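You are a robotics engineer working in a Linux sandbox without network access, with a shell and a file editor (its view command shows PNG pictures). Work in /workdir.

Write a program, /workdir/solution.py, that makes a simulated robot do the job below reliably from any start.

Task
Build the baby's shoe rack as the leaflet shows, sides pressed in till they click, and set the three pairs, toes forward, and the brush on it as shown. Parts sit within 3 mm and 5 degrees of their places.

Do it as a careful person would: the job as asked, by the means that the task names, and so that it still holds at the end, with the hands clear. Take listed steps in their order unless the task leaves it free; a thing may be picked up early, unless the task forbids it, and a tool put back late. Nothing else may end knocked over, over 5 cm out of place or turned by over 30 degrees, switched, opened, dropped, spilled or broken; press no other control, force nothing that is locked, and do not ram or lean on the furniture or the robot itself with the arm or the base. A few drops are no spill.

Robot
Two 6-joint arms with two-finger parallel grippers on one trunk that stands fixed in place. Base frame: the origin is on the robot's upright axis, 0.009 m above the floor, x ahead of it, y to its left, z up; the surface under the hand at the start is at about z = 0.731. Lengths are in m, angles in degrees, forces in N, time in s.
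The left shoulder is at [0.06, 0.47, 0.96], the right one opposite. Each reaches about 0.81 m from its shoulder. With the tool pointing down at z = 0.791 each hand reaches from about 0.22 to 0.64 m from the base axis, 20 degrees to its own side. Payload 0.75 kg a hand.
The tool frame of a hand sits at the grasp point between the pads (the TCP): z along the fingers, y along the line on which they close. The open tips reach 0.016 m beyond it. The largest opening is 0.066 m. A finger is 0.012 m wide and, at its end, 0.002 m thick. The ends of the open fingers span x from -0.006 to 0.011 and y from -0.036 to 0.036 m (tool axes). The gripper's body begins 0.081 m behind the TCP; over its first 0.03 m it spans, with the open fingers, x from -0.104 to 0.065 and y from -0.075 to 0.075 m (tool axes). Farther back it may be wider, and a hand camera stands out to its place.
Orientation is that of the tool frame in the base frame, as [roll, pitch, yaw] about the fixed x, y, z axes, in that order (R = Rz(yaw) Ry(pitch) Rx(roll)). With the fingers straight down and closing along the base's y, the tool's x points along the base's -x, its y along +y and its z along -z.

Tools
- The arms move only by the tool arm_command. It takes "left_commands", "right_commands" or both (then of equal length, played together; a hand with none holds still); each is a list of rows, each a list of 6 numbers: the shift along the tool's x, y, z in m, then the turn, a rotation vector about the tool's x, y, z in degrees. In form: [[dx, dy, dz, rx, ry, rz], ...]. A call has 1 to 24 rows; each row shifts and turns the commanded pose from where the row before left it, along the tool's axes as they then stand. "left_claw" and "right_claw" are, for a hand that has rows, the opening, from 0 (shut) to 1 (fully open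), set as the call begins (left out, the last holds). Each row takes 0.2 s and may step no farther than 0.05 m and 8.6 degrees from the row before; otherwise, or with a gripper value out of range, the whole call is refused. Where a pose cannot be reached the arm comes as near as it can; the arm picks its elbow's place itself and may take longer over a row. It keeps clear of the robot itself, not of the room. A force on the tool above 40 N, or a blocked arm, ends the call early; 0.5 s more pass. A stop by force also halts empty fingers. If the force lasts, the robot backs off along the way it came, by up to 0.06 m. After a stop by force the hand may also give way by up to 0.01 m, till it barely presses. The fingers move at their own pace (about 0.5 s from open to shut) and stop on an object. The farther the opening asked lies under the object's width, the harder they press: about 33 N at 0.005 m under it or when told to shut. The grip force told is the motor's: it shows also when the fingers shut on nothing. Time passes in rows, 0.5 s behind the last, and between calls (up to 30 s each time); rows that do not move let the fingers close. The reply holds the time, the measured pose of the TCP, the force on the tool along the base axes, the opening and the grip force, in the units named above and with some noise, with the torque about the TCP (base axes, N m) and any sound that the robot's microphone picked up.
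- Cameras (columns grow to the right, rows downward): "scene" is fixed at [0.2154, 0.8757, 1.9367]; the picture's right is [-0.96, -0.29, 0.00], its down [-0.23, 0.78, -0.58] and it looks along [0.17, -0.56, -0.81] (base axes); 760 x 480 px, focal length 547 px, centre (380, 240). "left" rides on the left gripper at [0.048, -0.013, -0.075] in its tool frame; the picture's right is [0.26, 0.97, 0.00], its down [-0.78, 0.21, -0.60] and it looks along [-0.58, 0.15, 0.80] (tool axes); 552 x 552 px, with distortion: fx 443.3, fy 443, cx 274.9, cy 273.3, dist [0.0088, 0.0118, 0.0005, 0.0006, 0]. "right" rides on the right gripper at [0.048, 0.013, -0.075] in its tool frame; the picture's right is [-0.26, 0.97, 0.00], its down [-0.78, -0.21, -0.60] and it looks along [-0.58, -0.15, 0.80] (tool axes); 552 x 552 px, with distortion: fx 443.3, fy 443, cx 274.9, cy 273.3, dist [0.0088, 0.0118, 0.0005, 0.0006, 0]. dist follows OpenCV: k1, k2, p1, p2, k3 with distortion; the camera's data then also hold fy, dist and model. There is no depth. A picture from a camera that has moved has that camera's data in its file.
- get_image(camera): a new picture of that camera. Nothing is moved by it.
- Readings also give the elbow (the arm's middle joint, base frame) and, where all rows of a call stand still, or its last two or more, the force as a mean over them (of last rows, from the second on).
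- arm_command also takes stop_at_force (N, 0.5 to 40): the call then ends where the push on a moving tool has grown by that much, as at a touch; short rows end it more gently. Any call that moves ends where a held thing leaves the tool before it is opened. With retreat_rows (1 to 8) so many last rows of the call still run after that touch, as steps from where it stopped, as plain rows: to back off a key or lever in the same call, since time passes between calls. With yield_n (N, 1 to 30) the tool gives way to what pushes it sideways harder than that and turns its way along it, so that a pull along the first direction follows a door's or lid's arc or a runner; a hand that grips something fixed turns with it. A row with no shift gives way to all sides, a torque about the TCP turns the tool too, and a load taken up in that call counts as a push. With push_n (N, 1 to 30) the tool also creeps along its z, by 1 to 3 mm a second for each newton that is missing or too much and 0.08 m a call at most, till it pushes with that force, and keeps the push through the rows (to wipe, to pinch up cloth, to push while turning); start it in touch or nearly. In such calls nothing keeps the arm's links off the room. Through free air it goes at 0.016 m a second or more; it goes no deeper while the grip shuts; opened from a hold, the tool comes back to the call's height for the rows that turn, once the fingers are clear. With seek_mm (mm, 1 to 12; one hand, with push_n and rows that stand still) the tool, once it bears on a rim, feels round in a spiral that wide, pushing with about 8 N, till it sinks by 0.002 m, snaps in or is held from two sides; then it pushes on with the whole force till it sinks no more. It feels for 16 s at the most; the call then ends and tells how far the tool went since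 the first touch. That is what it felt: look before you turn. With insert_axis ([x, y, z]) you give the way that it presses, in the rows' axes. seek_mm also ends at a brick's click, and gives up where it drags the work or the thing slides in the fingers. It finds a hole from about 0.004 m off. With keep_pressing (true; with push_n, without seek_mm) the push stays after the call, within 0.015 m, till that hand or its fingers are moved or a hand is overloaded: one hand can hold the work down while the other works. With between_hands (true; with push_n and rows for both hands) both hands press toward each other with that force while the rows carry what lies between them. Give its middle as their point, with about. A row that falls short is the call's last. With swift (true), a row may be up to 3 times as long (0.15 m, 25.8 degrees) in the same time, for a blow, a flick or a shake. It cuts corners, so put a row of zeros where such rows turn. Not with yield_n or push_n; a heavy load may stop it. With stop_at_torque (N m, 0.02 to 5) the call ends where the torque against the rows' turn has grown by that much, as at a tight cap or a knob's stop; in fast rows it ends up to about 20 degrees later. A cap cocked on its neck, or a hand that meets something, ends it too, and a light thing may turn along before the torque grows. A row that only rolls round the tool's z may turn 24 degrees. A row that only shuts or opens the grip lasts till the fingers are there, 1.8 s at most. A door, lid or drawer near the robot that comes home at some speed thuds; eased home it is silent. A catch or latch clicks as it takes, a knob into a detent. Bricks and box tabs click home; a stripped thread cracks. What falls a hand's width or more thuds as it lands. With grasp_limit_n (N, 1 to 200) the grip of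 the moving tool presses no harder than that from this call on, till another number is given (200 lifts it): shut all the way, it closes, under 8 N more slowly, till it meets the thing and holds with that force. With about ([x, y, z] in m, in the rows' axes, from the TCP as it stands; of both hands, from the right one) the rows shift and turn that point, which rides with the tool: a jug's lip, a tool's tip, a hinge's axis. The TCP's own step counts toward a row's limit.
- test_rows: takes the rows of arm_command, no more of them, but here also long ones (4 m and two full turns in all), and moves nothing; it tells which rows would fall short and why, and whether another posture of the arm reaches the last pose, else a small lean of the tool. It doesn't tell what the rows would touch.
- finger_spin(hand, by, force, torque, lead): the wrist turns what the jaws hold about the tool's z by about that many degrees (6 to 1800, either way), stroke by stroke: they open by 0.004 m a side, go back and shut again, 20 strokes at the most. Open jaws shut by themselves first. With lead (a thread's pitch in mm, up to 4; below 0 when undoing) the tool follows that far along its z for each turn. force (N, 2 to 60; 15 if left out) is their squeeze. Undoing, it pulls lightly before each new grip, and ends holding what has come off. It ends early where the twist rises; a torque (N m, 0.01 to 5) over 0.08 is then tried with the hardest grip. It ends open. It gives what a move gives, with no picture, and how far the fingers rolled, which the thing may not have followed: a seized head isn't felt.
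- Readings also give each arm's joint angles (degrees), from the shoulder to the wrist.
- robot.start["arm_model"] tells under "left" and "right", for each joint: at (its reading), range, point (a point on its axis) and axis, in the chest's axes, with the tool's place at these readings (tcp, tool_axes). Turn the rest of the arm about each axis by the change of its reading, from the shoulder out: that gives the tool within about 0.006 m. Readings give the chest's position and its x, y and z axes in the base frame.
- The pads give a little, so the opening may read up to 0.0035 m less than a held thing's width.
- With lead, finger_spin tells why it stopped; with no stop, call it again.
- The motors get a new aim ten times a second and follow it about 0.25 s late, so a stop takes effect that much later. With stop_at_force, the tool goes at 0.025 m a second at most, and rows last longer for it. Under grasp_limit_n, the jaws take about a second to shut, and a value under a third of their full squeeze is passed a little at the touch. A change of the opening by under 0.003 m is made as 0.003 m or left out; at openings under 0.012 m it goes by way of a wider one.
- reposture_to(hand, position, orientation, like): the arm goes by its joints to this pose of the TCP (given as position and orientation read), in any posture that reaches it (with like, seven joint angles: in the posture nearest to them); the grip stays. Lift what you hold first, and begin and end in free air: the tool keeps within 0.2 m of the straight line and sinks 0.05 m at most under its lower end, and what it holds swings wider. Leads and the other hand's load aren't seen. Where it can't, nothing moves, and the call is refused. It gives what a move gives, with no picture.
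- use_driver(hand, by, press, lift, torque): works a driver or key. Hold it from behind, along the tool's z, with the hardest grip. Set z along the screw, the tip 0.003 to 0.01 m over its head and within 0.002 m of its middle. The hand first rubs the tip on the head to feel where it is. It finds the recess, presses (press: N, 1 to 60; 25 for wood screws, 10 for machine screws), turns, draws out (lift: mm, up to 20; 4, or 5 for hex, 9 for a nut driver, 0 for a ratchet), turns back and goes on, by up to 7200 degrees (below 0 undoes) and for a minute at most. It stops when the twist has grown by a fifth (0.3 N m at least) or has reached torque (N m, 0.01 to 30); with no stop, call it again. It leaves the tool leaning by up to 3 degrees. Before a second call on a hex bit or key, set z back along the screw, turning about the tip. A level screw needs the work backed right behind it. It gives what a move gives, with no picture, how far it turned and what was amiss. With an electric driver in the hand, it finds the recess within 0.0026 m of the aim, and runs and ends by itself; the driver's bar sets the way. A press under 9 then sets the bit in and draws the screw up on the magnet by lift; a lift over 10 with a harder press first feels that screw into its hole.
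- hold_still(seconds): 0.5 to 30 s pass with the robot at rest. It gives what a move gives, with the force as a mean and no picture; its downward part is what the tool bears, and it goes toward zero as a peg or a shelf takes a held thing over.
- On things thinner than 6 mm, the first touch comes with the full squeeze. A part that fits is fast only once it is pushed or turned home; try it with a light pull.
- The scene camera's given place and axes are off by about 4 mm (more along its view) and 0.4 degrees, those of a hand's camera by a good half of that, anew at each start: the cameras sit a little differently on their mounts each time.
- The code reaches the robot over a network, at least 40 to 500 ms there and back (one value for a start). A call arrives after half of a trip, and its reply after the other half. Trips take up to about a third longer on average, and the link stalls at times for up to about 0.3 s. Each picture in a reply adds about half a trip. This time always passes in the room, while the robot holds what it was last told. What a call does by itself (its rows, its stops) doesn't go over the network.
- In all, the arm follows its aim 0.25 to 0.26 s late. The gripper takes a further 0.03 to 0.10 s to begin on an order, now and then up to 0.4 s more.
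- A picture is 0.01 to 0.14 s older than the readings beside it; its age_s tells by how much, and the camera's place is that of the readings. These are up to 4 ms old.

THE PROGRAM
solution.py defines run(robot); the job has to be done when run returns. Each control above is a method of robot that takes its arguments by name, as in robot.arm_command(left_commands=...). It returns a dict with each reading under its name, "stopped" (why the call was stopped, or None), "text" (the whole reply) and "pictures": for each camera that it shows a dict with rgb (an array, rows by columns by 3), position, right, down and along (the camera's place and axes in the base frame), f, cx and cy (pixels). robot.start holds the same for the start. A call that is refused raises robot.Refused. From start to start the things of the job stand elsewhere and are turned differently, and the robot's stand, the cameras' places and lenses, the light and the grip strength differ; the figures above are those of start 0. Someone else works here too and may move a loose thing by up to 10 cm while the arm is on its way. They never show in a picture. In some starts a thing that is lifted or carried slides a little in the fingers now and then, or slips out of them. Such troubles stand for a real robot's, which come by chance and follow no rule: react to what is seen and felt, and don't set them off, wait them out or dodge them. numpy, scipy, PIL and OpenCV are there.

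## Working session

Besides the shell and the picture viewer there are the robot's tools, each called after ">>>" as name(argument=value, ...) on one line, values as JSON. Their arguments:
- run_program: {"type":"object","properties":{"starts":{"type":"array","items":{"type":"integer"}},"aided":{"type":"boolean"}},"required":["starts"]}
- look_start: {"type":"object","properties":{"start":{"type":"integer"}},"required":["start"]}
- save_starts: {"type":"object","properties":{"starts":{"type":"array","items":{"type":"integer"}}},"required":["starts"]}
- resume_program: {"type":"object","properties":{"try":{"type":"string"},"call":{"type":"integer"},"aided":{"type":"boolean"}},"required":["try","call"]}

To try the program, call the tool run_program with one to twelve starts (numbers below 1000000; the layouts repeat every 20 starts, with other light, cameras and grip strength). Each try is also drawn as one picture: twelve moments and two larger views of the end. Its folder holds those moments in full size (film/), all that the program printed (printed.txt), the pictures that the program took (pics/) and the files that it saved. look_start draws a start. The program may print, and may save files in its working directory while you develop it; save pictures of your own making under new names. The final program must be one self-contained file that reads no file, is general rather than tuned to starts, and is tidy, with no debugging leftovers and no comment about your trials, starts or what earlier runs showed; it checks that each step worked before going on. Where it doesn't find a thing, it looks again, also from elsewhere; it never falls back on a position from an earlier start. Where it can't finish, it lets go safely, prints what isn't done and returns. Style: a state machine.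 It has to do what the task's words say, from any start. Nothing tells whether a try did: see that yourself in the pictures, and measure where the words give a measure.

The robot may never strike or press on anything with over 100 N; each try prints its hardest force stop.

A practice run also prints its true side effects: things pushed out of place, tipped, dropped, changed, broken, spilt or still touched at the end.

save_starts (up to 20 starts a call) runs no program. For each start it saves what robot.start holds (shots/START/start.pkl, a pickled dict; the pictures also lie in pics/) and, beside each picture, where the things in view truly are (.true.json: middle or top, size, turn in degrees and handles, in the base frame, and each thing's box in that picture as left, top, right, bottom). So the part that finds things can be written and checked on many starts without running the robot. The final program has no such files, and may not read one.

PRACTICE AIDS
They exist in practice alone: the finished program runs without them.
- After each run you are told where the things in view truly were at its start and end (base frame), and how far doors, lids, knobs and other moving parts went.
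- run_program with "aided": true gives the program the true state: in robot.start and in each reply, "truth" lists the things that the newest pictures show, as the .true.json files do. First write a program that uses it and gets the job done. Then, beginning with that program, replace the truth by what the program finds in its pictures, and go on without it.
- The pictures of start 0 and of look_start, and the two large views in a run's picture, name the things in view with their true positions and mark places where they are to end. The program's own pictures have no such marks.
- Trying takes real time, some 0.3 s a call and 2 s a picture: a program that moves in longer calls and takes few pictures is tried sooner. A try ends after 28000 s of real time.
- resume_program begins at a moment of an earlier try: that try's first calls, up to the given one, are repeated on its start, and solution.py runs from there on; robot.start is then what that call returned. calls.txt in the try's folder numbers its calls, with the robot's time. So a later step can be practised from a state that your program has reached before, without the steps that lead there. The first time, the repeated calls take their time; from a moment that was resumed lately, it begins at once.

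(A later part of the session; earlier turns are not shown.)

```bash
cd /workdir && ls && wc -l src/*.py dev/*.py && cat src/10_geo.py src/20_shapes.py
```

```text
dev
pics
runs
shots
solution.py
src
start0
   142 src/10_geo.py
   179 src/20_shapes.py
    85 src/30_filter.py
   228 src/40_vision.py
   189 src/50_arm.py
   245 src/60_room.py
   171 src/70_motion.py
    36 src/90_job.py
    41 dev/base0.py
     4 dev/crop.py
    13 dev/d1.py
    18 dev/d2.py
     9 dev/d3.py
    19 dev/e1.py
    62 dev/e2.py
    25 dev/e3.py
    31 dev/e4.py
    12 dev/f1.py
    24 dev/f2.py
    30 dev/f3.py
    12 dev/g1.py
    12 dev/g2.py
   127 dev/geo0.py
     9 dev/h1.py
    54 dev/harness.py
    51 dev/k1.py
    12 dev/k2.py
    34 dev/k3.py
    23 dev/kin0.py
    22 dev/lay.py
    29 dev/lib.py
    20 dev/look0.py
    13 dev/mont.py
    12 dev/plot.py
    34 dev/rect.py
    10 dev/run_survey.py
     8 dev/s1.py
    47 dev/s2.py
    12 dev/sheet.py
     3 dev/t1.py
    25 dev/t2.py
    44 dev/t3.py
    14 dev/t4.py
    23 dev/t5.py
     6 dev/t6.py
    30 dev/vis0.py
    25 dev/x1.py
  2274 total
"""Builds the baby's shoe rack and sets the shoes and the brush on it.

Lengths are in millimetres and angles in radians. The world frame is the base
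frame lowered or raised so that z = 0 is the table top. One Kalman filter holds
the errors of the arms and cameras together with the pose of every part; it is
fed by fitting the parts' outlines to the pictures.
"""
import copy
import itertools
from types import SimpleNamespace as Record

import cv2
import numpy as np
from scipy.ndimage import gaussian_filter1d
from scipy.spatial.transform import Rotation

DEG = np.pi / 180
HANDS = ("left", "right")
UP = np.array([0.0, 0.0, 1.0])


# ---------------------------------------------------------------- geometry

def turn(axis, angle):
    c, s = np.cos(angle), np.sin(angle)
    i, j = (axis + 1) % 3, (axis + 2) % 3
    pose = np.eye(4)
    pose[i, i], pose[i, j], pose[j, i], pose[j, j] = c, -s, s, c
    return pose


def shift(x=0.0, y=0.0, z=0.0):
    pose = np.eye(4)
    pose[:3, 3] = x, y, z
    return pose


def from_twist(twist):
    pose = shift(*twist[:3])
    pose[:3, :3] = cv2.Rodrigues(np.array(twist[3:], float))[0]
    return pose


def to_twist(pose):
    return np.concatenate([pose[:3, 3], Rotation.from_matrix(pose[:3, :3]).as_rotvec()])


def inverse(pose):
    out = np.eye(4)
    out[:3, :3] = pose[:3, :3].T
    out[:3, 3] = -pose[:3, 3] @ pose[:3, :3]
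    return out


def apply(pose, points):
    return np.asarray(points) @ pose[:3, :3].T + pose[:3, 3]


def adjoint(pose):
    x, y, z = pose[:3, 3]
    out = np.zeros((6, 6))
    out[:3, :3] = out[3:, 3:] = pose[:3, :3]
    out[:3, 3:] = np.array([[0, -z, y], [z, 0, -x], [-y, x, 0]]) @ pose[:3, :3]
    return out


def norm(vectors):
    return np.sqrt(np.square(vectors).sum(-1))


def unit(vectors):
    return vectors / np.maximum(norm(vectors), 1e-12)[..., None]


def heading(pose):
    return np.arctan2(pose[1, 0], pose[0, 0])


def spread(x, y, z, roll, pitch, yaw):
    """Standard deviations of a pose, given in millimetres and degrees."""
    return np.array([x, y, z, roll * DEG, pitch * DEG, yaw * DEG])


def corners(box):
    return np.array(list(itertools.product(*zip(box[:3], box[3:6]))), float)


# -------------------------------------------------------------- kinematics

SHOULDER = {"left": np.array([60.0, 470.0, 960.0]), "right": np.array([60.0, -470.0, 960.0])}
UPPER_ARM, FOREARM, HAND = np.array([59.55, 0.0, 300.0]), 300.0, 199.7
JOINT_AXES = (2, 1, 1, 0, 1, 0)
JOINT_LOW = np.array([-150, -95, 24, -150, 8, -171]) * DEG
JOINT_HIGH = np.array([150, 67.5, 168, 150, 122, 171]) * DEG


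def links(q):
    """Frames of the six joints and of the tool, relative to the shoulder."""
    waist = turn(2, q[0])
    shoulder = waist @ turn(1, q[1])
    elbow = shoulder @ shift(*UPPER_ARM) @ turn(1, q[2] - np.pi / 2)
    forearm = elbow @ shift(FOREARM) @ turn(0, q[3])
    wrist = forearm @ turn(1, q[4])
    flange = wrist @ turn(0, q[5])
    return np.array([waist, shoulder, elbow, forearm, wrist, flange,
                     flange @ shift(HAND) @ turn(1, np.pi / 2)])


def solve_joints(tool):
    """Joint angles for a tool pose relative to the shoulder, or None if it is too far."""
    wrist = tool[:3, 3] - HAND * tool[:3, 2]
    reach, upper = norm(wrist), norm(UPPER_ARM)
    if not 50 < reach < upper + FOREARM:
        return None
    rise = np.arcsin(wrist[2] / reach)
    at_shoulder = np.arccos((upper ** 2 + reach ** 2 - FOREARM ** 2) / (2 * upper * reach))
    at_wrist = np.arccos((FOREARM ** 2 + reach ** 2 - upper ** 2) / (2 * FOREARM * reach))
    waist = np.arctan2(wrist[1], wrist[0])
    shoulder = np.arctan2(UPPER_ARM[2], UPPER_ARM[0]) - rise - at_shoulder
    rest = (turn(2, waist) @ turn(1, at_wrist - rise)).T @ tool @ turn(1, -np.pi / 2)
    return np.array([waist, shoulder, at_wrist - rise + np.pi / 2 - shoulder,
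                     np.arctan2(rest[1, 0], -rest[2, 0]), np.arccos(min(1, max(-1, rest[0, 0]))),
                     np.arctan2(rest[0, 1], rest[0, 2])])


def joint_jacobian(frames):
    """Motion of the tool point per joint, along the world's axes."""
    axes = frames[range(6), :3, JOINT_AXES]
    return np.hstack([np.cross(axes, frames[6, :3, 3] - frames[:6, :3, 3]), axes]).T


def gravity_torque(frames, load=0.0):
    """Torque (N m) that the arm's weight and a load (kg) put on each joint."""
    axes, origins = frames[range(6), :3, JOINT_AXES], frames[:6, :3, 3]
    torque = np.zeros(6)
    for link, mass, centre in ((1, 0.79, (20, 0, 226)), (2, 0.32, (106, 0, 0)),
                               (3, 0.41, (-49, 7, 0)), (4, 0.12, (47, 0, 11)),
                               (5, 0.60, (112, 0, 9)), (5, load, (HAND, 0, 0))):
        lever = (apply(frames[link], centre) - origins)[:link + 1]
        moment = lever[:, 0] * axes[:link + 1, 1] - lever[:, 1] * axes[:link + 1, 0]
        torque[:link + 1] += 0.00981 * mass * moment
    return torque


# ------------------------------------------------------------------ shapes

TABLE, WOOD, MINT, WHITE, YELLOW, RED, TEAL, DARK = range(8)
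GROOVE_X, GROOVE_FLOOR, PLINTH_TOP = 105.0, 6.0, 16.0
NOTCH_Y = (-110.0, -78.0, -46.0, -14.0, 20.0, 52.0, 84.0, 116.0)
STEP_HEIGHT = (40.0, 95.0)
HOLDER_X, HOLDER_FLOOR = 24.0, 5.0


class BoxShape:
    """A body made of boxes, each (x0, x1, y0, y1, z0, z1, paint, edge radii)."""

    def __init__(self, name, *boxes):
        self.name = name
        self.boxes = np.array([box[0:6:2] + box[1:6:2] for box in boxes], float)
        self.paints = np.array([box[6] for box in boxes])
        self.paint = self.paints[0]
        self.bounds = np.concatenate([self.boxes[:, :3].min(0), self.boxes[:, 3:].max(0)])
        self.solids = self.bounds[None]
        rows = np.array([row for box, given in zip(self.boxes, boxes)
                         for row in self.edge_samples(box, given[6], given[7])])
        self.point, self.face, self.flank = rows[:, 0:3], rows[:, 3:6], rows[:, 6:9]
        self.radius, self.edge_paint = rows[:, 9:10], rows[:, 10].astype(int)

    def edge_samples(self, box, paint, radii):
        same = self.boxes[self.paints == paint]
        for (axis, a, b), sign_a, sign_b in itertools.product(((0, 2, 1), (1, 2, 0), (2, 1, 0)),
                                                              (-1, 1), (-1, 1)):
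            length = box[3 + axis] - box[axis]
            count = int(np.sqrt(length) * 1.9 - 3.4)
            face, flank = np.eye(3)[a] * sign_a, np.eye(3)[b] * sign_b
            for share in (np.arange(count) + 0.5) / max(count, 1):
                point = np.where(face + flank > 0, box[3:], box[:3])
                point[axis] += 1.5 + share * (length - 3)
                beside = point + 0.1 * np.array([face - flank, flank - face, face + flank])
                inside = (beside[:, None] > same[:, :3]) & (beside[:, None] < same[:, 3:])
                if not inside.all(2).any():
                    yield [*point, *face, *flank, radii[axis], paint]

    def outline(self, eye):
        """The edge samples that face an eye, given in the body's frame."""
        sight = unit(eye - self.point)
        on_face, on_flank = (sight * self.face).sum(1), (sight * self.flank).sum(1)
        crease = (on_face > 0) & (on_flank > 0)
        along, diagonal = np.cross(self.face, self.flank), self.face + self.flank
        out = unit(np.cross(along, sight))
        out *= np.sign((out * np.where(crease[:, None], self.flank - self.face, diagonal)).sum(1))[:, None]
        point = self.point + self.radius * (np.where(crease[:, None], diagonal * 0.707, out) - diagonal)
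        keep = (np.maximum(on_face, on_flank) > 0.15) & ~(crease & (np.minimum(on_face, on_flank) < 0.15))
        return Record(point=point[keep], probe=self.point[keep], along=along[keep], out=out[keep],
                      paint=self.edge_paint[keep], crease=crease[keep])


# Cross-sections of a shoe's upper, toe first: y, middle x, half width, lower z, upper z.
SHOE_SECTIONS = np.array([
    [-50.7, 6.8, 1.5, 15.4, 22.7], [-49.0, 6.4, 7.1, 14.4, 21.7], [-43.0, 5.6, 11.9, 12.3, 19.9],
    [-33.0, 4.2, 15.4, 9.4, 18.2], [-20.0, 2.6, 17.7, 7.3, 19.9], [-6.0, 1.2, 15.3, 6.6, 24.8],
    [10.0, 0.1, 14.3, 7.1, 30.0], [27.0, -0.6, 14.0, 8.4, 30.8], [41.0, -0.8, 12.5, 10.5, 29.4],
    [48.5, -0.9, 9.5, 11.9, 27.3], [52.1, -1.0, 2.0, 12.6, 24.1]])
# Its strap: both y, middle x, half width, lower z, upper z; then the roundness of upper and strap.
SHOE_STRAP = np.array([-9.4, -1.0, -0.2, 17.6, 8.0, 32.2, 0.47, 0.88])


class ShoeShape:
    """A shoe with its toe toward -y; the toe curves toward +x or -x as `curve` is 1 or -1."""

    name = "shoe"

    def __init__(self, paint, curve):
        self.paint, self.curve = paint, curve
        self.boxes = np.array([[-14, -8, 0, 14, 51, 27], [2.5 * curve - 17.5, -36, 0, 2.5 * curve + 17.5, -8, 19],
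                               [5.5 * curve - 11, -51, 0, 5.5 * curve + 11, -36, 20]])
        self.solids, self.paints = self.boxes, np.full(3, paint)
        self.bounds = np.array([2 * curve - 19, -52.5, 0, 2 * curve + 19, 52.5, 28])
        steps = np.arange(0, len(SHOE_SECTIONS) - 0.9, 1 / 3)
        sections = [np.interp(steps, range(len(column)), column) for column in SHOE_SECTIONS.T]
        self.grid = self.arches(*np.array(sections)[:, :, None], SHOE_STRAP[6])
        self.normal = unit(np.cross(np.gradient(self.grid, axis=0), np.gradient(self.grid, axis=1))) * curve
        self.strap = self.arches(SHOE_STRAP[:2, None], *SHOE_STRAP[2:6], SHOE_STRAP[7])

    def arches(self, y, middle, half, low, high, roundness):
        angle = np.linspace(0, np.pi, 15)
        x = middle + half * np.sign(np.cos(angle)) * np.abs(np.cos(angle)) ** roundness
        z = low + (high - low) * np.abs(np.sin(angle)) ** roundness
        return np.stack(np.broadcast_arrays(x * self.curve, y, z), -1)

    def outline(self, eye):
        """The rim of the coloured upper as the eye sees it, and the edges of the strap."""
        facing = (unit(eye - self.grid) * self.normal).sum(2)
        pieces = []
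        for a, b in ((np.s_[:-1, :], np.s_[1:, :]), (np.s_[:, :-1], np.s_[:, 1:])):
            flips = facing[a] * facing[b] < 0
            share = (facing[a][flips] / (facing[a][flips] - facing[b][flips]))[:, None]
            point, out = (v[a][flips] * (1 - share) + v[b][flips] * share for v in (self.grid, self.normal))
            pieces.append((point, np.cross(out, eye - point), out, self.paint))
        for side in (0, -1):
            seen, welt = facing[:, side] > 0, self.grid[:, side]
            pieces.append((welt[seen], np.gradient(welt, axis=0)[seen], self.normal[seen, side] - UP, self.paint))
        for arch, sign in zip(self.strap, (-1, 1)):
            along = unit(np.gradient(arch, axis=0))
            seen = (np.cross([0, self.curve, 0], along) * unit(eye - arch)).sum(1) > 0.45
            seen[[0, 7, -1]] = False
            pieces.append((arch[seen], along[seen], arch[seen] * 0 + [0, sign, 0], WHITE))
        point, along, out = (np.vstack([piece[i] for piece in pieces]) for i in range(3))
        paint = np.concatenate([np.full(len(piece[0]), piece[3]) for piece in pieces])
        return Record(point=point, probe=point, along=unit(along), out=out, paint=paint,
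                      crease=np.zeros(len(point), bool))


def bar_shape(name, height, paint):
    rounded = (1.5, 1.0, 1.0)
    return BoxShape(name, (-125, 125, -8, 8, 8, height, paint, rounded),
                    *[(x0, x1, -8, 8, 0, 8, paint, rounded)
                      for x0, x1 in ((-125, -110.5), (-99.5, 99.5), (110.5, 125))])


def side_boxes(x=0.0, z=0.0):
    ends = sorted([-130, 0, 0, 130] + [y + half for y in NOTCH_Y for half in (-8.5, 8.5)])
    low, high = z + np.array(STEP_HEIGHT) - 8
    teeth = [(y0, y1, (low, high)[y1 > 0], z + STEP_HEIGHT[y1 > 0], WHITE, (2.5, 0.3, 0.3))
             for y0, y1 in zip(ends[::2], ends[1::2])]
    plates = [(-130, 130, z, low, WHITE, SHARP), (0, 130, low, high, WHITE, SHARP)]
    return [(x - 5, x + 5, *box) for box in plates + teeth]


def grooved_board(half_width, groove, floor, front):
    lands = ((-half_width, -groove - 5.5), (5.5 - groove, groove - 5.5), (groove + 5.5, half_width))
    return [(-half_width, half_width, -130.7, 140, 0, floor, WOOD, SHARP),
            (-half_width, half_width, -140, -130.7, 0, 16, front, SHARP),
            (-half_width, half_width, 130.7, 140, floor, 16, WOOD, SHARP),
            *[(x0, x1, -130.7, 130.7, floor, 16, WOOD, SHARP) for x0, x1 in lands]]


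SHARP = (0.0, 0.0, 0.0)
PLINTH = BoxShape("plinth", *grooved_board(125, GROOVE_X, GROOVE_FLOOR, MINT))
HOLDER = BoxShape("holder", *grooved_board(40, HOLDER_X, HOLDER_FLOOR, WOOD))
FULL_HOLDER = BoxShape("full holder", *grooved_board(40, HOLDER_X, HOLDER_FLOOR, WOOD),
                       *side_boxes(-HOLDER_X, HOLDER_FLOOR), *side_boxes(HOLDER_X, HOLDER_FLOOR))
SIDE = BoxShape("side", *side_boxes())
SIDE.solids = np.array([[-5, -130, 0, 5, 0, STEP_HEIGHT[0]], [-5, 0, 0, 5, 130, STEP_HEIGHT[1]]])
SLAT, RAIL = bar_shape("slat", 16, WOOD), bar_shape("rail", 32, MINT)
BRUSH = BoxShape("brush", (-11, 11, -45, 45, 14, 26, WOOD, (2, 2, 8)), (-9, 9, -42, 42, 0, 14, DARK, SHARP))
LEAFLET = BoxShape("leaflet", (-205, 205, 0, 2, 0, 290, WHITE, SHARP))
SHOES = {(paint, curve): ShoeShape(paint, curve) for paint in (YELLOW, RED, TEAL) for curve in (1, -1)}

# The finger on the +y side with the gripper shut, in the tool frame: its hull, and the three
# edges that its camera sees against the room (start, way, outward direction).
FINGER_HULL = np.array([[x, y, z] for z, xs, ys in ((16, (-1.6, 8.5), (0, 1.9)), (-26, (-17, 16.8), (4.3, 20.2)),
                                                    (-42, (-23, 24), (6, 24)), (-62, (-18, 19), (8, 24)))
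                        for x in xs for y in ys])
FINGER_EDGES = np.array([[[8.63, 0.04, 16.26], [-10.13, -0.18, -0.36], [0, 0, 1]],
                         [[8.29, 1.98, 15.82], [7.03, 15.34, -35.06], [0, 1, 1]],
                         [[-1.63, -0.12, 15.9], [-12.77, 3.6, -34.9], [-1, 0, 0]]])
FINGERTIP = np.array([3.5, 0.0, 16.0])


def finger_points(points, gap):
    """Points of the shut +y finger, moved to both fingers at an opening."""
    moved = points + [0, gap / 2, 0]
    return np.array([moved, moved * [1, -1, 1]])


class FingerShape:
    """The outline of both fingers at a given opening."""

    name = "fingers"

    def __init__(self, gap):
        self.gap = gap

    def outline(self, eye):
        share = np.tile(np.linspace(0.12, 0.9, 12), 3)[:, None]
        start, way, out = np.repeat(FINGER_EDGES, 12, 0).transpose(1, 0, 2)
        point = np.vstack(finger_points(start + share * way, self.gap))
        return Record(point=point, probe=point, along=np.vstack(finger_points(unit(way), 0)),
                      out=np.vstack(finger_points(out, 0)), paint=np.full(len(point), DARK),
                      crease=np.zeros(len(point), bool))
```

```bash
cd /workdir && cat src/30_filter.py src/40_vision.py
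```

```text
# --------------------------------------------------------------- estimator

class Belief:
    """A Kalman filter whose state is handed out in blocks."""

    def __init__(self):
        self.x, self.cov = np.zeros(0), np.zeros((0, 0))

    def add(self, sigma):
        block = slice(len(self.x), len(self.x) + len(sigma))
        self.x, self.cov = np.pad(self.x, (0, len(sigma))), np.pad(self.cov, (0, len(sigma)))
        self.blur(block, sigma)
        return block

    def blur(self, block, sigma):
        self.cov[block, block] += np.diag(np.square(sigma))

    def fade(self, block, sigma, keep=0.0):
        """Lets a block forget its value, all of it or all but the share `keep`."""
        self.x[block] *= keep
        self.cov[block, :] *= np.reshape(keep, (-1, 1))
        self.cov[:, block] *= keep
        self.blur(block, sigma * np.sqrt(1 - np.square(keep)))

    def substitute(self, block, jacobian):
        """Gives a block a new meaning: its error is now `jacobian` times the state's error."""
        self.x[block] = 0
        self.cov[block, :] = jacobian @ self.cov
        self.cov[:, block] = self.cov @ jacobian.T

    def fuse(self, jacobian, information, pull):
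        """Takes in a measurement of `jacobian` times the state, in information form."""
        cross = self.cov @ jacobian.T
        gain = cross @ np.linalg.inv(np.eye(len(pull)) + information @ jacobian @ cross)
        self.x += gain @ pull
        self.cov -= gain @ information @ cross.T
        self.cov = (self.cov + self.cov.T) / 2


class Frame:
    """An uncertain pose, relative to a parent frame or to the world."""

    def __init__(self, belief, parent, local, sigma):
        self.belief, self.parent, self.nominal = belief, parent, local
        self.block = belief.add(sigma)

    @property
    def local(self):
        return self.nominal @ from_twist(self.belief.x[self.block])

    @property
    def pose(self):
        return self.parent.pose @ self.local if self.parent else self.local

    def jacobian(self):
        """Twist of this frame, in its own axes, per change of the state."""
        out = np.zeros((6, len(self.belief.x)))
        out[:, self.block] = np.eye(6)
        return out + adjoint(inverse(self.local)) @ self.parent.jacobian() if self.parent else out

    def relative(self, other):
        if other is None:
            return self.pose, self.jacobian()
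        pose = inverse(other.pose) @ self.pose
        return pose, self.jacobian() - adjoint(inverse(pose)) @ other.jacobian()

    def doubt(self, other=None):
        jacobian = self.relative(other)[1]
        return np.sqrt(np.abs(np.diag(jacobian @ self.belief.cov @ jacobian.T)))

    def attach(self, parent):
        self.nominal, jacobian = self.relative(parent)
        self.parent = parent
        self.belief.substitute(self.block, jacobian)

    def put(self, parent, local, sigma):
        self.parent, self.nominal = parent, local
        self.belief.fade(self.block, sigma)

    def blur(self, sigma):
        self.nominal = self.local
        self.belief.x[self.block] = 0
        self.belief.blur(self.block, sigma)


# ------------------------------------------------------------------ vision

MODEL_ERROR = spread(0.12, 0.12, 0.15, 0.06, 0.06, 0.04)


class Palette:
    """What each paint looks like to one camera: log(R/G), log(B/G) and log brightness."""

    def __init__(self):
        self.mean = np.array([[-0.18, 0.12, 4.5], [0.2, -0.38, 4.9], [-0.25, -0.2, 5.0], [0.03, -0.08, 5.1],
                              [0.22, -1.15, 4.8], [0.95, -0.05, 4.3], [-0.7, -0.03, 4.5], [0.02, -0.05, 3.6]])
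        self.sigma = np.array([[0.09, 0.1, 0.45], [0.1, 0.15, 0.5], [0.1, 0.1, 0.4], [0.05, 0.08, 0.35],
                               [0.15, 0.25, 0.5], [0.25, 0.25, 0.5], [0.18, 0.15, 0.5], [0.09, 0.1, 0.35]])
        self.learned = np.zeros(len(self.mean))

    @staticmethod
    def features(rgb):
        red, green, blue = np.moveaxis(np.log(rgb.astype(np.float32) + 6), -1, 0)
        return np.stack([red - green, blue - green, (red + green + blue) / 3], -1)

    def classify(self, rgb):
        """The probability of each paint, along a new last axis."""
        features = self.features(rgb)
        weight = np.stack([(1 + np.square((features - mean) / sigma).sum(-1) / 8) ** -5.5 / sigma.prod()
                           for mean, sigma in zip(np.float32(self.mean), np.float32(self.sigma))], -1)
        return weight / weight.sum(-1, keepdims=True)

    def learn(self, paint, rgb):
        if len(rgb) >= 20:
            self.learned[paint] += 1
            rate = max(0.1, 1 / (self.learned[paint] + 0.3))
            self.mean[paint] += rate * (np.median(self.features(rgb), 0) - self.mean[paint])


class View:
    """One picture without its lens distortion, with the camera's frame and palette."""

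    def __init__(self, picture, camera):
        self.camera = camera
        self.focal = np.array([picture["f"], picture.get("fy", picture["f"])], float)
        self.centre = np.array([picture["cx"], picture["cy"]]) - 0.5
        rgb = np.ascontiguousarray(picture["rgb"], np.uint8)
        if picture.get("dist") is not None:
            matrix = np.vstack([np.column_stack([np.diag(self.focal), self.centre]), UP])
            rgb = cv2.undistort(rgb, matrix, np.array(picture["dist"], float))
        self.rgb = rgb.astype(np.float32)
        self.chances, self.fits = None, {}
        self.follow_camera()

    def follow_camera(self):
        self.pose = self.camera.frame.pose
        self.clear = np.zeros(self.rgb.shape[:2], np.uint8)
        self.clear[6:-6, 6:-6] = 1

    def chance(self, paints):
        """For each pixel, the probability that it shows one of the paints."""
        if self.chances is None:
            self.chances = np.uint8(255 * self.camera.palette.classify(cv2.blur(self.rgb, (2, 2))))
        return np.float32(self.chances[..., paints].sum(2)) / 255

    def shows(self, points):
        pixels = self.pixels(points)
        return points[:, 2].max() > 30 and (pixels.max(0) > 0).all() and (pixels.min(0) < self.clear.shape[::-1]).all()

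    def learn_colours(self, fit):
        edges = fit.edges
        inside, outside = (sample(self.rgb, edges.pixel + step * edges.normal) for step in (-3, 9))
        for paint in set(edges.paint) - {DARK}:
            self.camera.palette.learn(paint, inside[fit.hit & (edges.paint == paint)])
        self.camera.palette.learn(TABLE, outside[fit.hit & (edges.beyond == TABLE)])

    def pixels(self, points):
        """Pixels of points given in the camera's frame."""
        return points[..., :2] / np.maximum(points[..., 2:], 3.0) * self.focal + self.centre

    def rays(self, pixels):
        return np.column_stack([(pixels - self.centre) / self.focal, np.ones(len(pixels))])

    def cover(self, mask, points, margin):
        """Blanks the convex hull of points, given in the camera's frame, in a mask."""
        if (points[:, 2] > 3).any():
            hull = cv2.convexHull(np.clip(self.pixels(points), -2e4, 2e4).astype(np.int32))
            cv2.fillConvexPoly(mask, hull, 0)
            cv2.polylines(mask, [hull], True, 0, 2 * margin + 1)


def sample(image, pixels, mode=cv2.INTER_LINEAR):
    if not pixels.size:
        return np.zeros(pixels.shape[:-1] + image.shape[2:])
    grid = np.float32(pixels if pixels.ndim == 3 else pixels[None])
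    return cv2.remap(image, grid, None, mode).reshape(pixels.shape[:-1] + image.shape[2:])


def cast(rays, bodies):
    """Depth and paint of what camera rays meet; bodies are (shape, pose in the camera)."""
    depth, paint = np.full(len(rays), np.inf), np.full(len(rays), TABLE)

    def entry(boxes, origin, slope):
        low, high = (boxes[:, :3] - origin) * slope[:, None], (boxes[:, 3:] - origin) * slope[:, None]
        near, far = np.minimum(low, high).max(2), np.maximum(low, high).min(2)
        return np.where((near < far) & (far > 0), near, np.inf)

    for shape, pose in bodies:
        origin, slope = inverse(pose)[:3, 3], 1 / (rays @ pose[:3, :3] + 1e-12)
        which = np.flatnonzero(entry(shape.bounds[None], origin, slope)[:, 0] < depth)
        if len(which):
            near = entry(shape.boxes, origin, slope[which])
            nearer = near.min(1) < depth[which]
            depth[which[nearer]], paint[which[nearer]] = near.min(1)[nearer], shape.paints[near.argmin(1)][nearer]
    return depth, paint


def expected_edges(view, shape, pose, others):
    """Where a shape at a pose in the camera should show edges, and how they move with it."""
    line = shape.outline(inverse(pose)[:3, 3])
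    point = apply(pose, line.point)
    pixel = view.pixels(point)
    along = view.pixels(point + 0.1 * line.along @ pose[:3, :3].T) - pixel
    normal = unit(along)[:, ::-1] * [1, -1]
    normal *= np.sign(((view.pixels(point + 0.1 * line.out @ pose[:3, :3].T) - pixel) * normal).sum(1))[:, None]
    keep = (point[:, 2] > 25) & (norm(along) * point[:, 2] > 0.03 * view.focal[0])
    keep = np.flatnonzero(keep & (sample(view.clear, pixel, cv2.INTER_NEAREST) > 0))
    probe = apply(pose, line.probe[keep])
    beside = view.pixels(probe) + np.reshape([0.02, 3.0, -3.0], (3, 1, 1)) * normal[keep]
    rays = view.rays(beside.reshape(-1, 2))
    depth, paint = (v.reshape(3, -1) for v in cast(rays, others))
    seen = (depth[[0, 2]] > probe[:, 2] - 2).all(0) & (depth[1] > probe[:, 2] - 6)
    if isinstance(shape, BoxShape):
        own_depth, own_paint = (v.reshape(3, -1) for v in cast(rays, [(shape, pose)]))
        seen &= own_depth[0] > probe[:, 2] - 1
        paint = np.where(own_depth < depth, own_paint, paint)
    keep, beyond = keep[seen], paint[1][seen]
    point, normal = point[keep], normal[keep]
    lever = normal * view.focal / point[:, 2:]
    lever = np.column_stack([lever, -(lever * point[:, :2]).sum(1) / point[:, 2]]) @ pose[:3, :3]
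    return Record(pixel=pixel[keep], normal=normal, paint=line.paint[keep], beyond=beyond,
                  crease=line.crease[keep], point=line.point[keep],
                  motion=np.hstack([lever, np.cross(line.point[keep], lever)]))


def found_edges(view, edges, reach):
    """The likeliest colour steps along each edge's normal: their offsets and their merits."""
    steps = np.arange(-reach - 4, reach + 4.1, 0.5)
    grid = edges.pixel[:, None] + steps[:, None] * edges.normal[:, None]
    along = (edges.normal[:, ::-1] * [1.3, -1.3])[:, None]
    colour = sum(sample(view.rgb, grid + k * along) for k in (-1, 0, 1)) / 3
    slope = norm(gaussian_filter1d(colour, 1.5, axis=1, order=1))
    colour = gaussian_filter1d(colour, 1.2, axis=1)
    strength = slope / (colour.mean(2) + 25)
    peak = (slope > np.roll(slope, 1, 1)) & (slope >= np.roll(slope, -1, 1)) & (strength > 0.008)
    peak &= (np.abs(steps) <= reach) & (sample(view.clear, grid, cv2.INTER_NEAREST) > 0)
    row, at = np.nonzero(peak)
    inside, outside = colour[row, at - 4], colour[row, at + 4]
    own, beyond, each = edges.paint[row], edges.beyond[row], np.arange(len(row))
    within, without = view.camera.palette.classify(np.array([inside, outside]))
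    contrast = np.where(own == beyond, np.where(inside.sum(1) > outside.sum(1), 1.0, 0.5),
                        1 - 0.6 * without[each, own])
    merit, offset = np.zeros(peak.shape), np.zeros(peak.shape)
    merit[row, at] = np.tanh(strength[row, at] / 0.035) * np.sqrt(within[each, own]) * contrast
    before, top, after = slope[row, at - 1], slope[row, at], slope[row, at + 1]
    offset[row, at] = steps[at] + 0.25 * (before - after) / (before - 2 * top + after)
    best = np.argsort(-merit, 1)[:, :3 if reach < 12 else 6]
    return np.take_along_axis(offset, best, 1), np.take_along_axis(merit, best, 1)


def search_twist(motion, offset, merit, width):
    """Anneals a swarm of whitened twists toward the one that explains the most edges."""
    random = np.random.default_rng(0)
    rows = random.permutation(len(motion))[:140]
    motion, offset, merit = (np.float32(v[rows]) for v in (motion, offset, merit))
    swarm = 1.2 * random.standard_normal((1500 if width > 12 else 200, 6))
    blur = width / 2.5
    while True:
        miss = (np.float32(swarm) @ motion.T)[:, None] - offset.T
        score = (merit.T / (1 + np.square(miss / max(blur, 1.0)))).max(1).mean(1) - 0.004 * np.square(swarm).sum(1)
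        elite = swarm[np.argsort(-score)[:16]]
        if blur < 1.0:
            return elite[0]
        step = np.linalg.cholesky(np.linalg.inv(6 * np.eye(6) + 6 * motion.T @ motion / len(motion) / blur ** 2))
        swarm = np.vstack([elite, np.repeat(elite, 14, 0) + random.standard_normal((224, 6)) @ step.T])
        blur *= 0.65


def plainness(edges):
    """How surely each edge shows: creases, like paints and edges in the shade of a foot count less."""
    return np.where(edges.crease | (edges.paint == edges.beyond) | (edges.point[:, 2] < 4), 0.25, 1.0)


def softening(information):
    """The factor that keeps one fit from claiming more than the models are good for."""
    return np.linalg.inv(np.eye(6) + information * np.square(MODEL_ERROR))


def fit_shape(view, shape, pose, cov, others):
    """Fits a shape to a view from a pose in the camera with that covariance.

    Gives None if too little of it is in sight, else the share of its edges that were found
    and the measured twist in information form.
    """
    root = np.linalg.cholesky(cov + np.diag(np.square(MODEL_ERROR)))
    twist = np.zeros(6)
    for stage in range(4):
        edges = expected_edges(view, shape, pose @ from_twist(twist), others)
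        if len(edges.pixel) < 10:
            return None
        motion = edges.motion @ root
        width = np.percentile(norm(motion), 90)
        offset, merit = found_edges(view, edges, 4 if stage else int(min(3 * width + 3, 130)))
        offset += (edges.motion @ twist)[:, None]
        state = search_twist(motion, offset, merit, width) if stage == 0 and width > 1.5 \
            else np.linalg.solve(root, twist)
        precision = np.where(edges.crease, 0.3, 1.0) / (0.25 + 0.006 * len(motion))
        for tolerance in (2.0, 1.4, 1.0, 0.8):
            miss = offset - (motion @ state)[:, None]
            agreement = merit / (1 + np.square(miss / tolerance) / 2) ** 2
            target, weight = offset[range(len(miss)), agreement.argmax(1)], agreement.max(1) * precision
            state = np.linalg.solve(np.eye(6) + motion.T * weight @ motion, motion.T * weight @ target)
        moved, twist = np.abs(edges.motion @ (root @ state - twist)).max(), root @ state
        if moved < 2.5:
            break
    hit = ((np.abs(miss) < 1.0 + 0.5 * norm(edges.motion[:, :3])[:, None]) & (merit > 0.25)).any(1)
    information, pull = edges.motion.T * weight @ edges.motion, edges.motion.T * weight @ target
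    soften, plain = softening(information), plainness(edges)
    return Record(share=np.average(hit, weights=plain), count=plain.sum(), twist=twist, surprise=norm(state),
                  information=soften @ information, pull=soften @ pull, edges=edges, hit=hit,
                  quality=agreement.max(1).mean())
```

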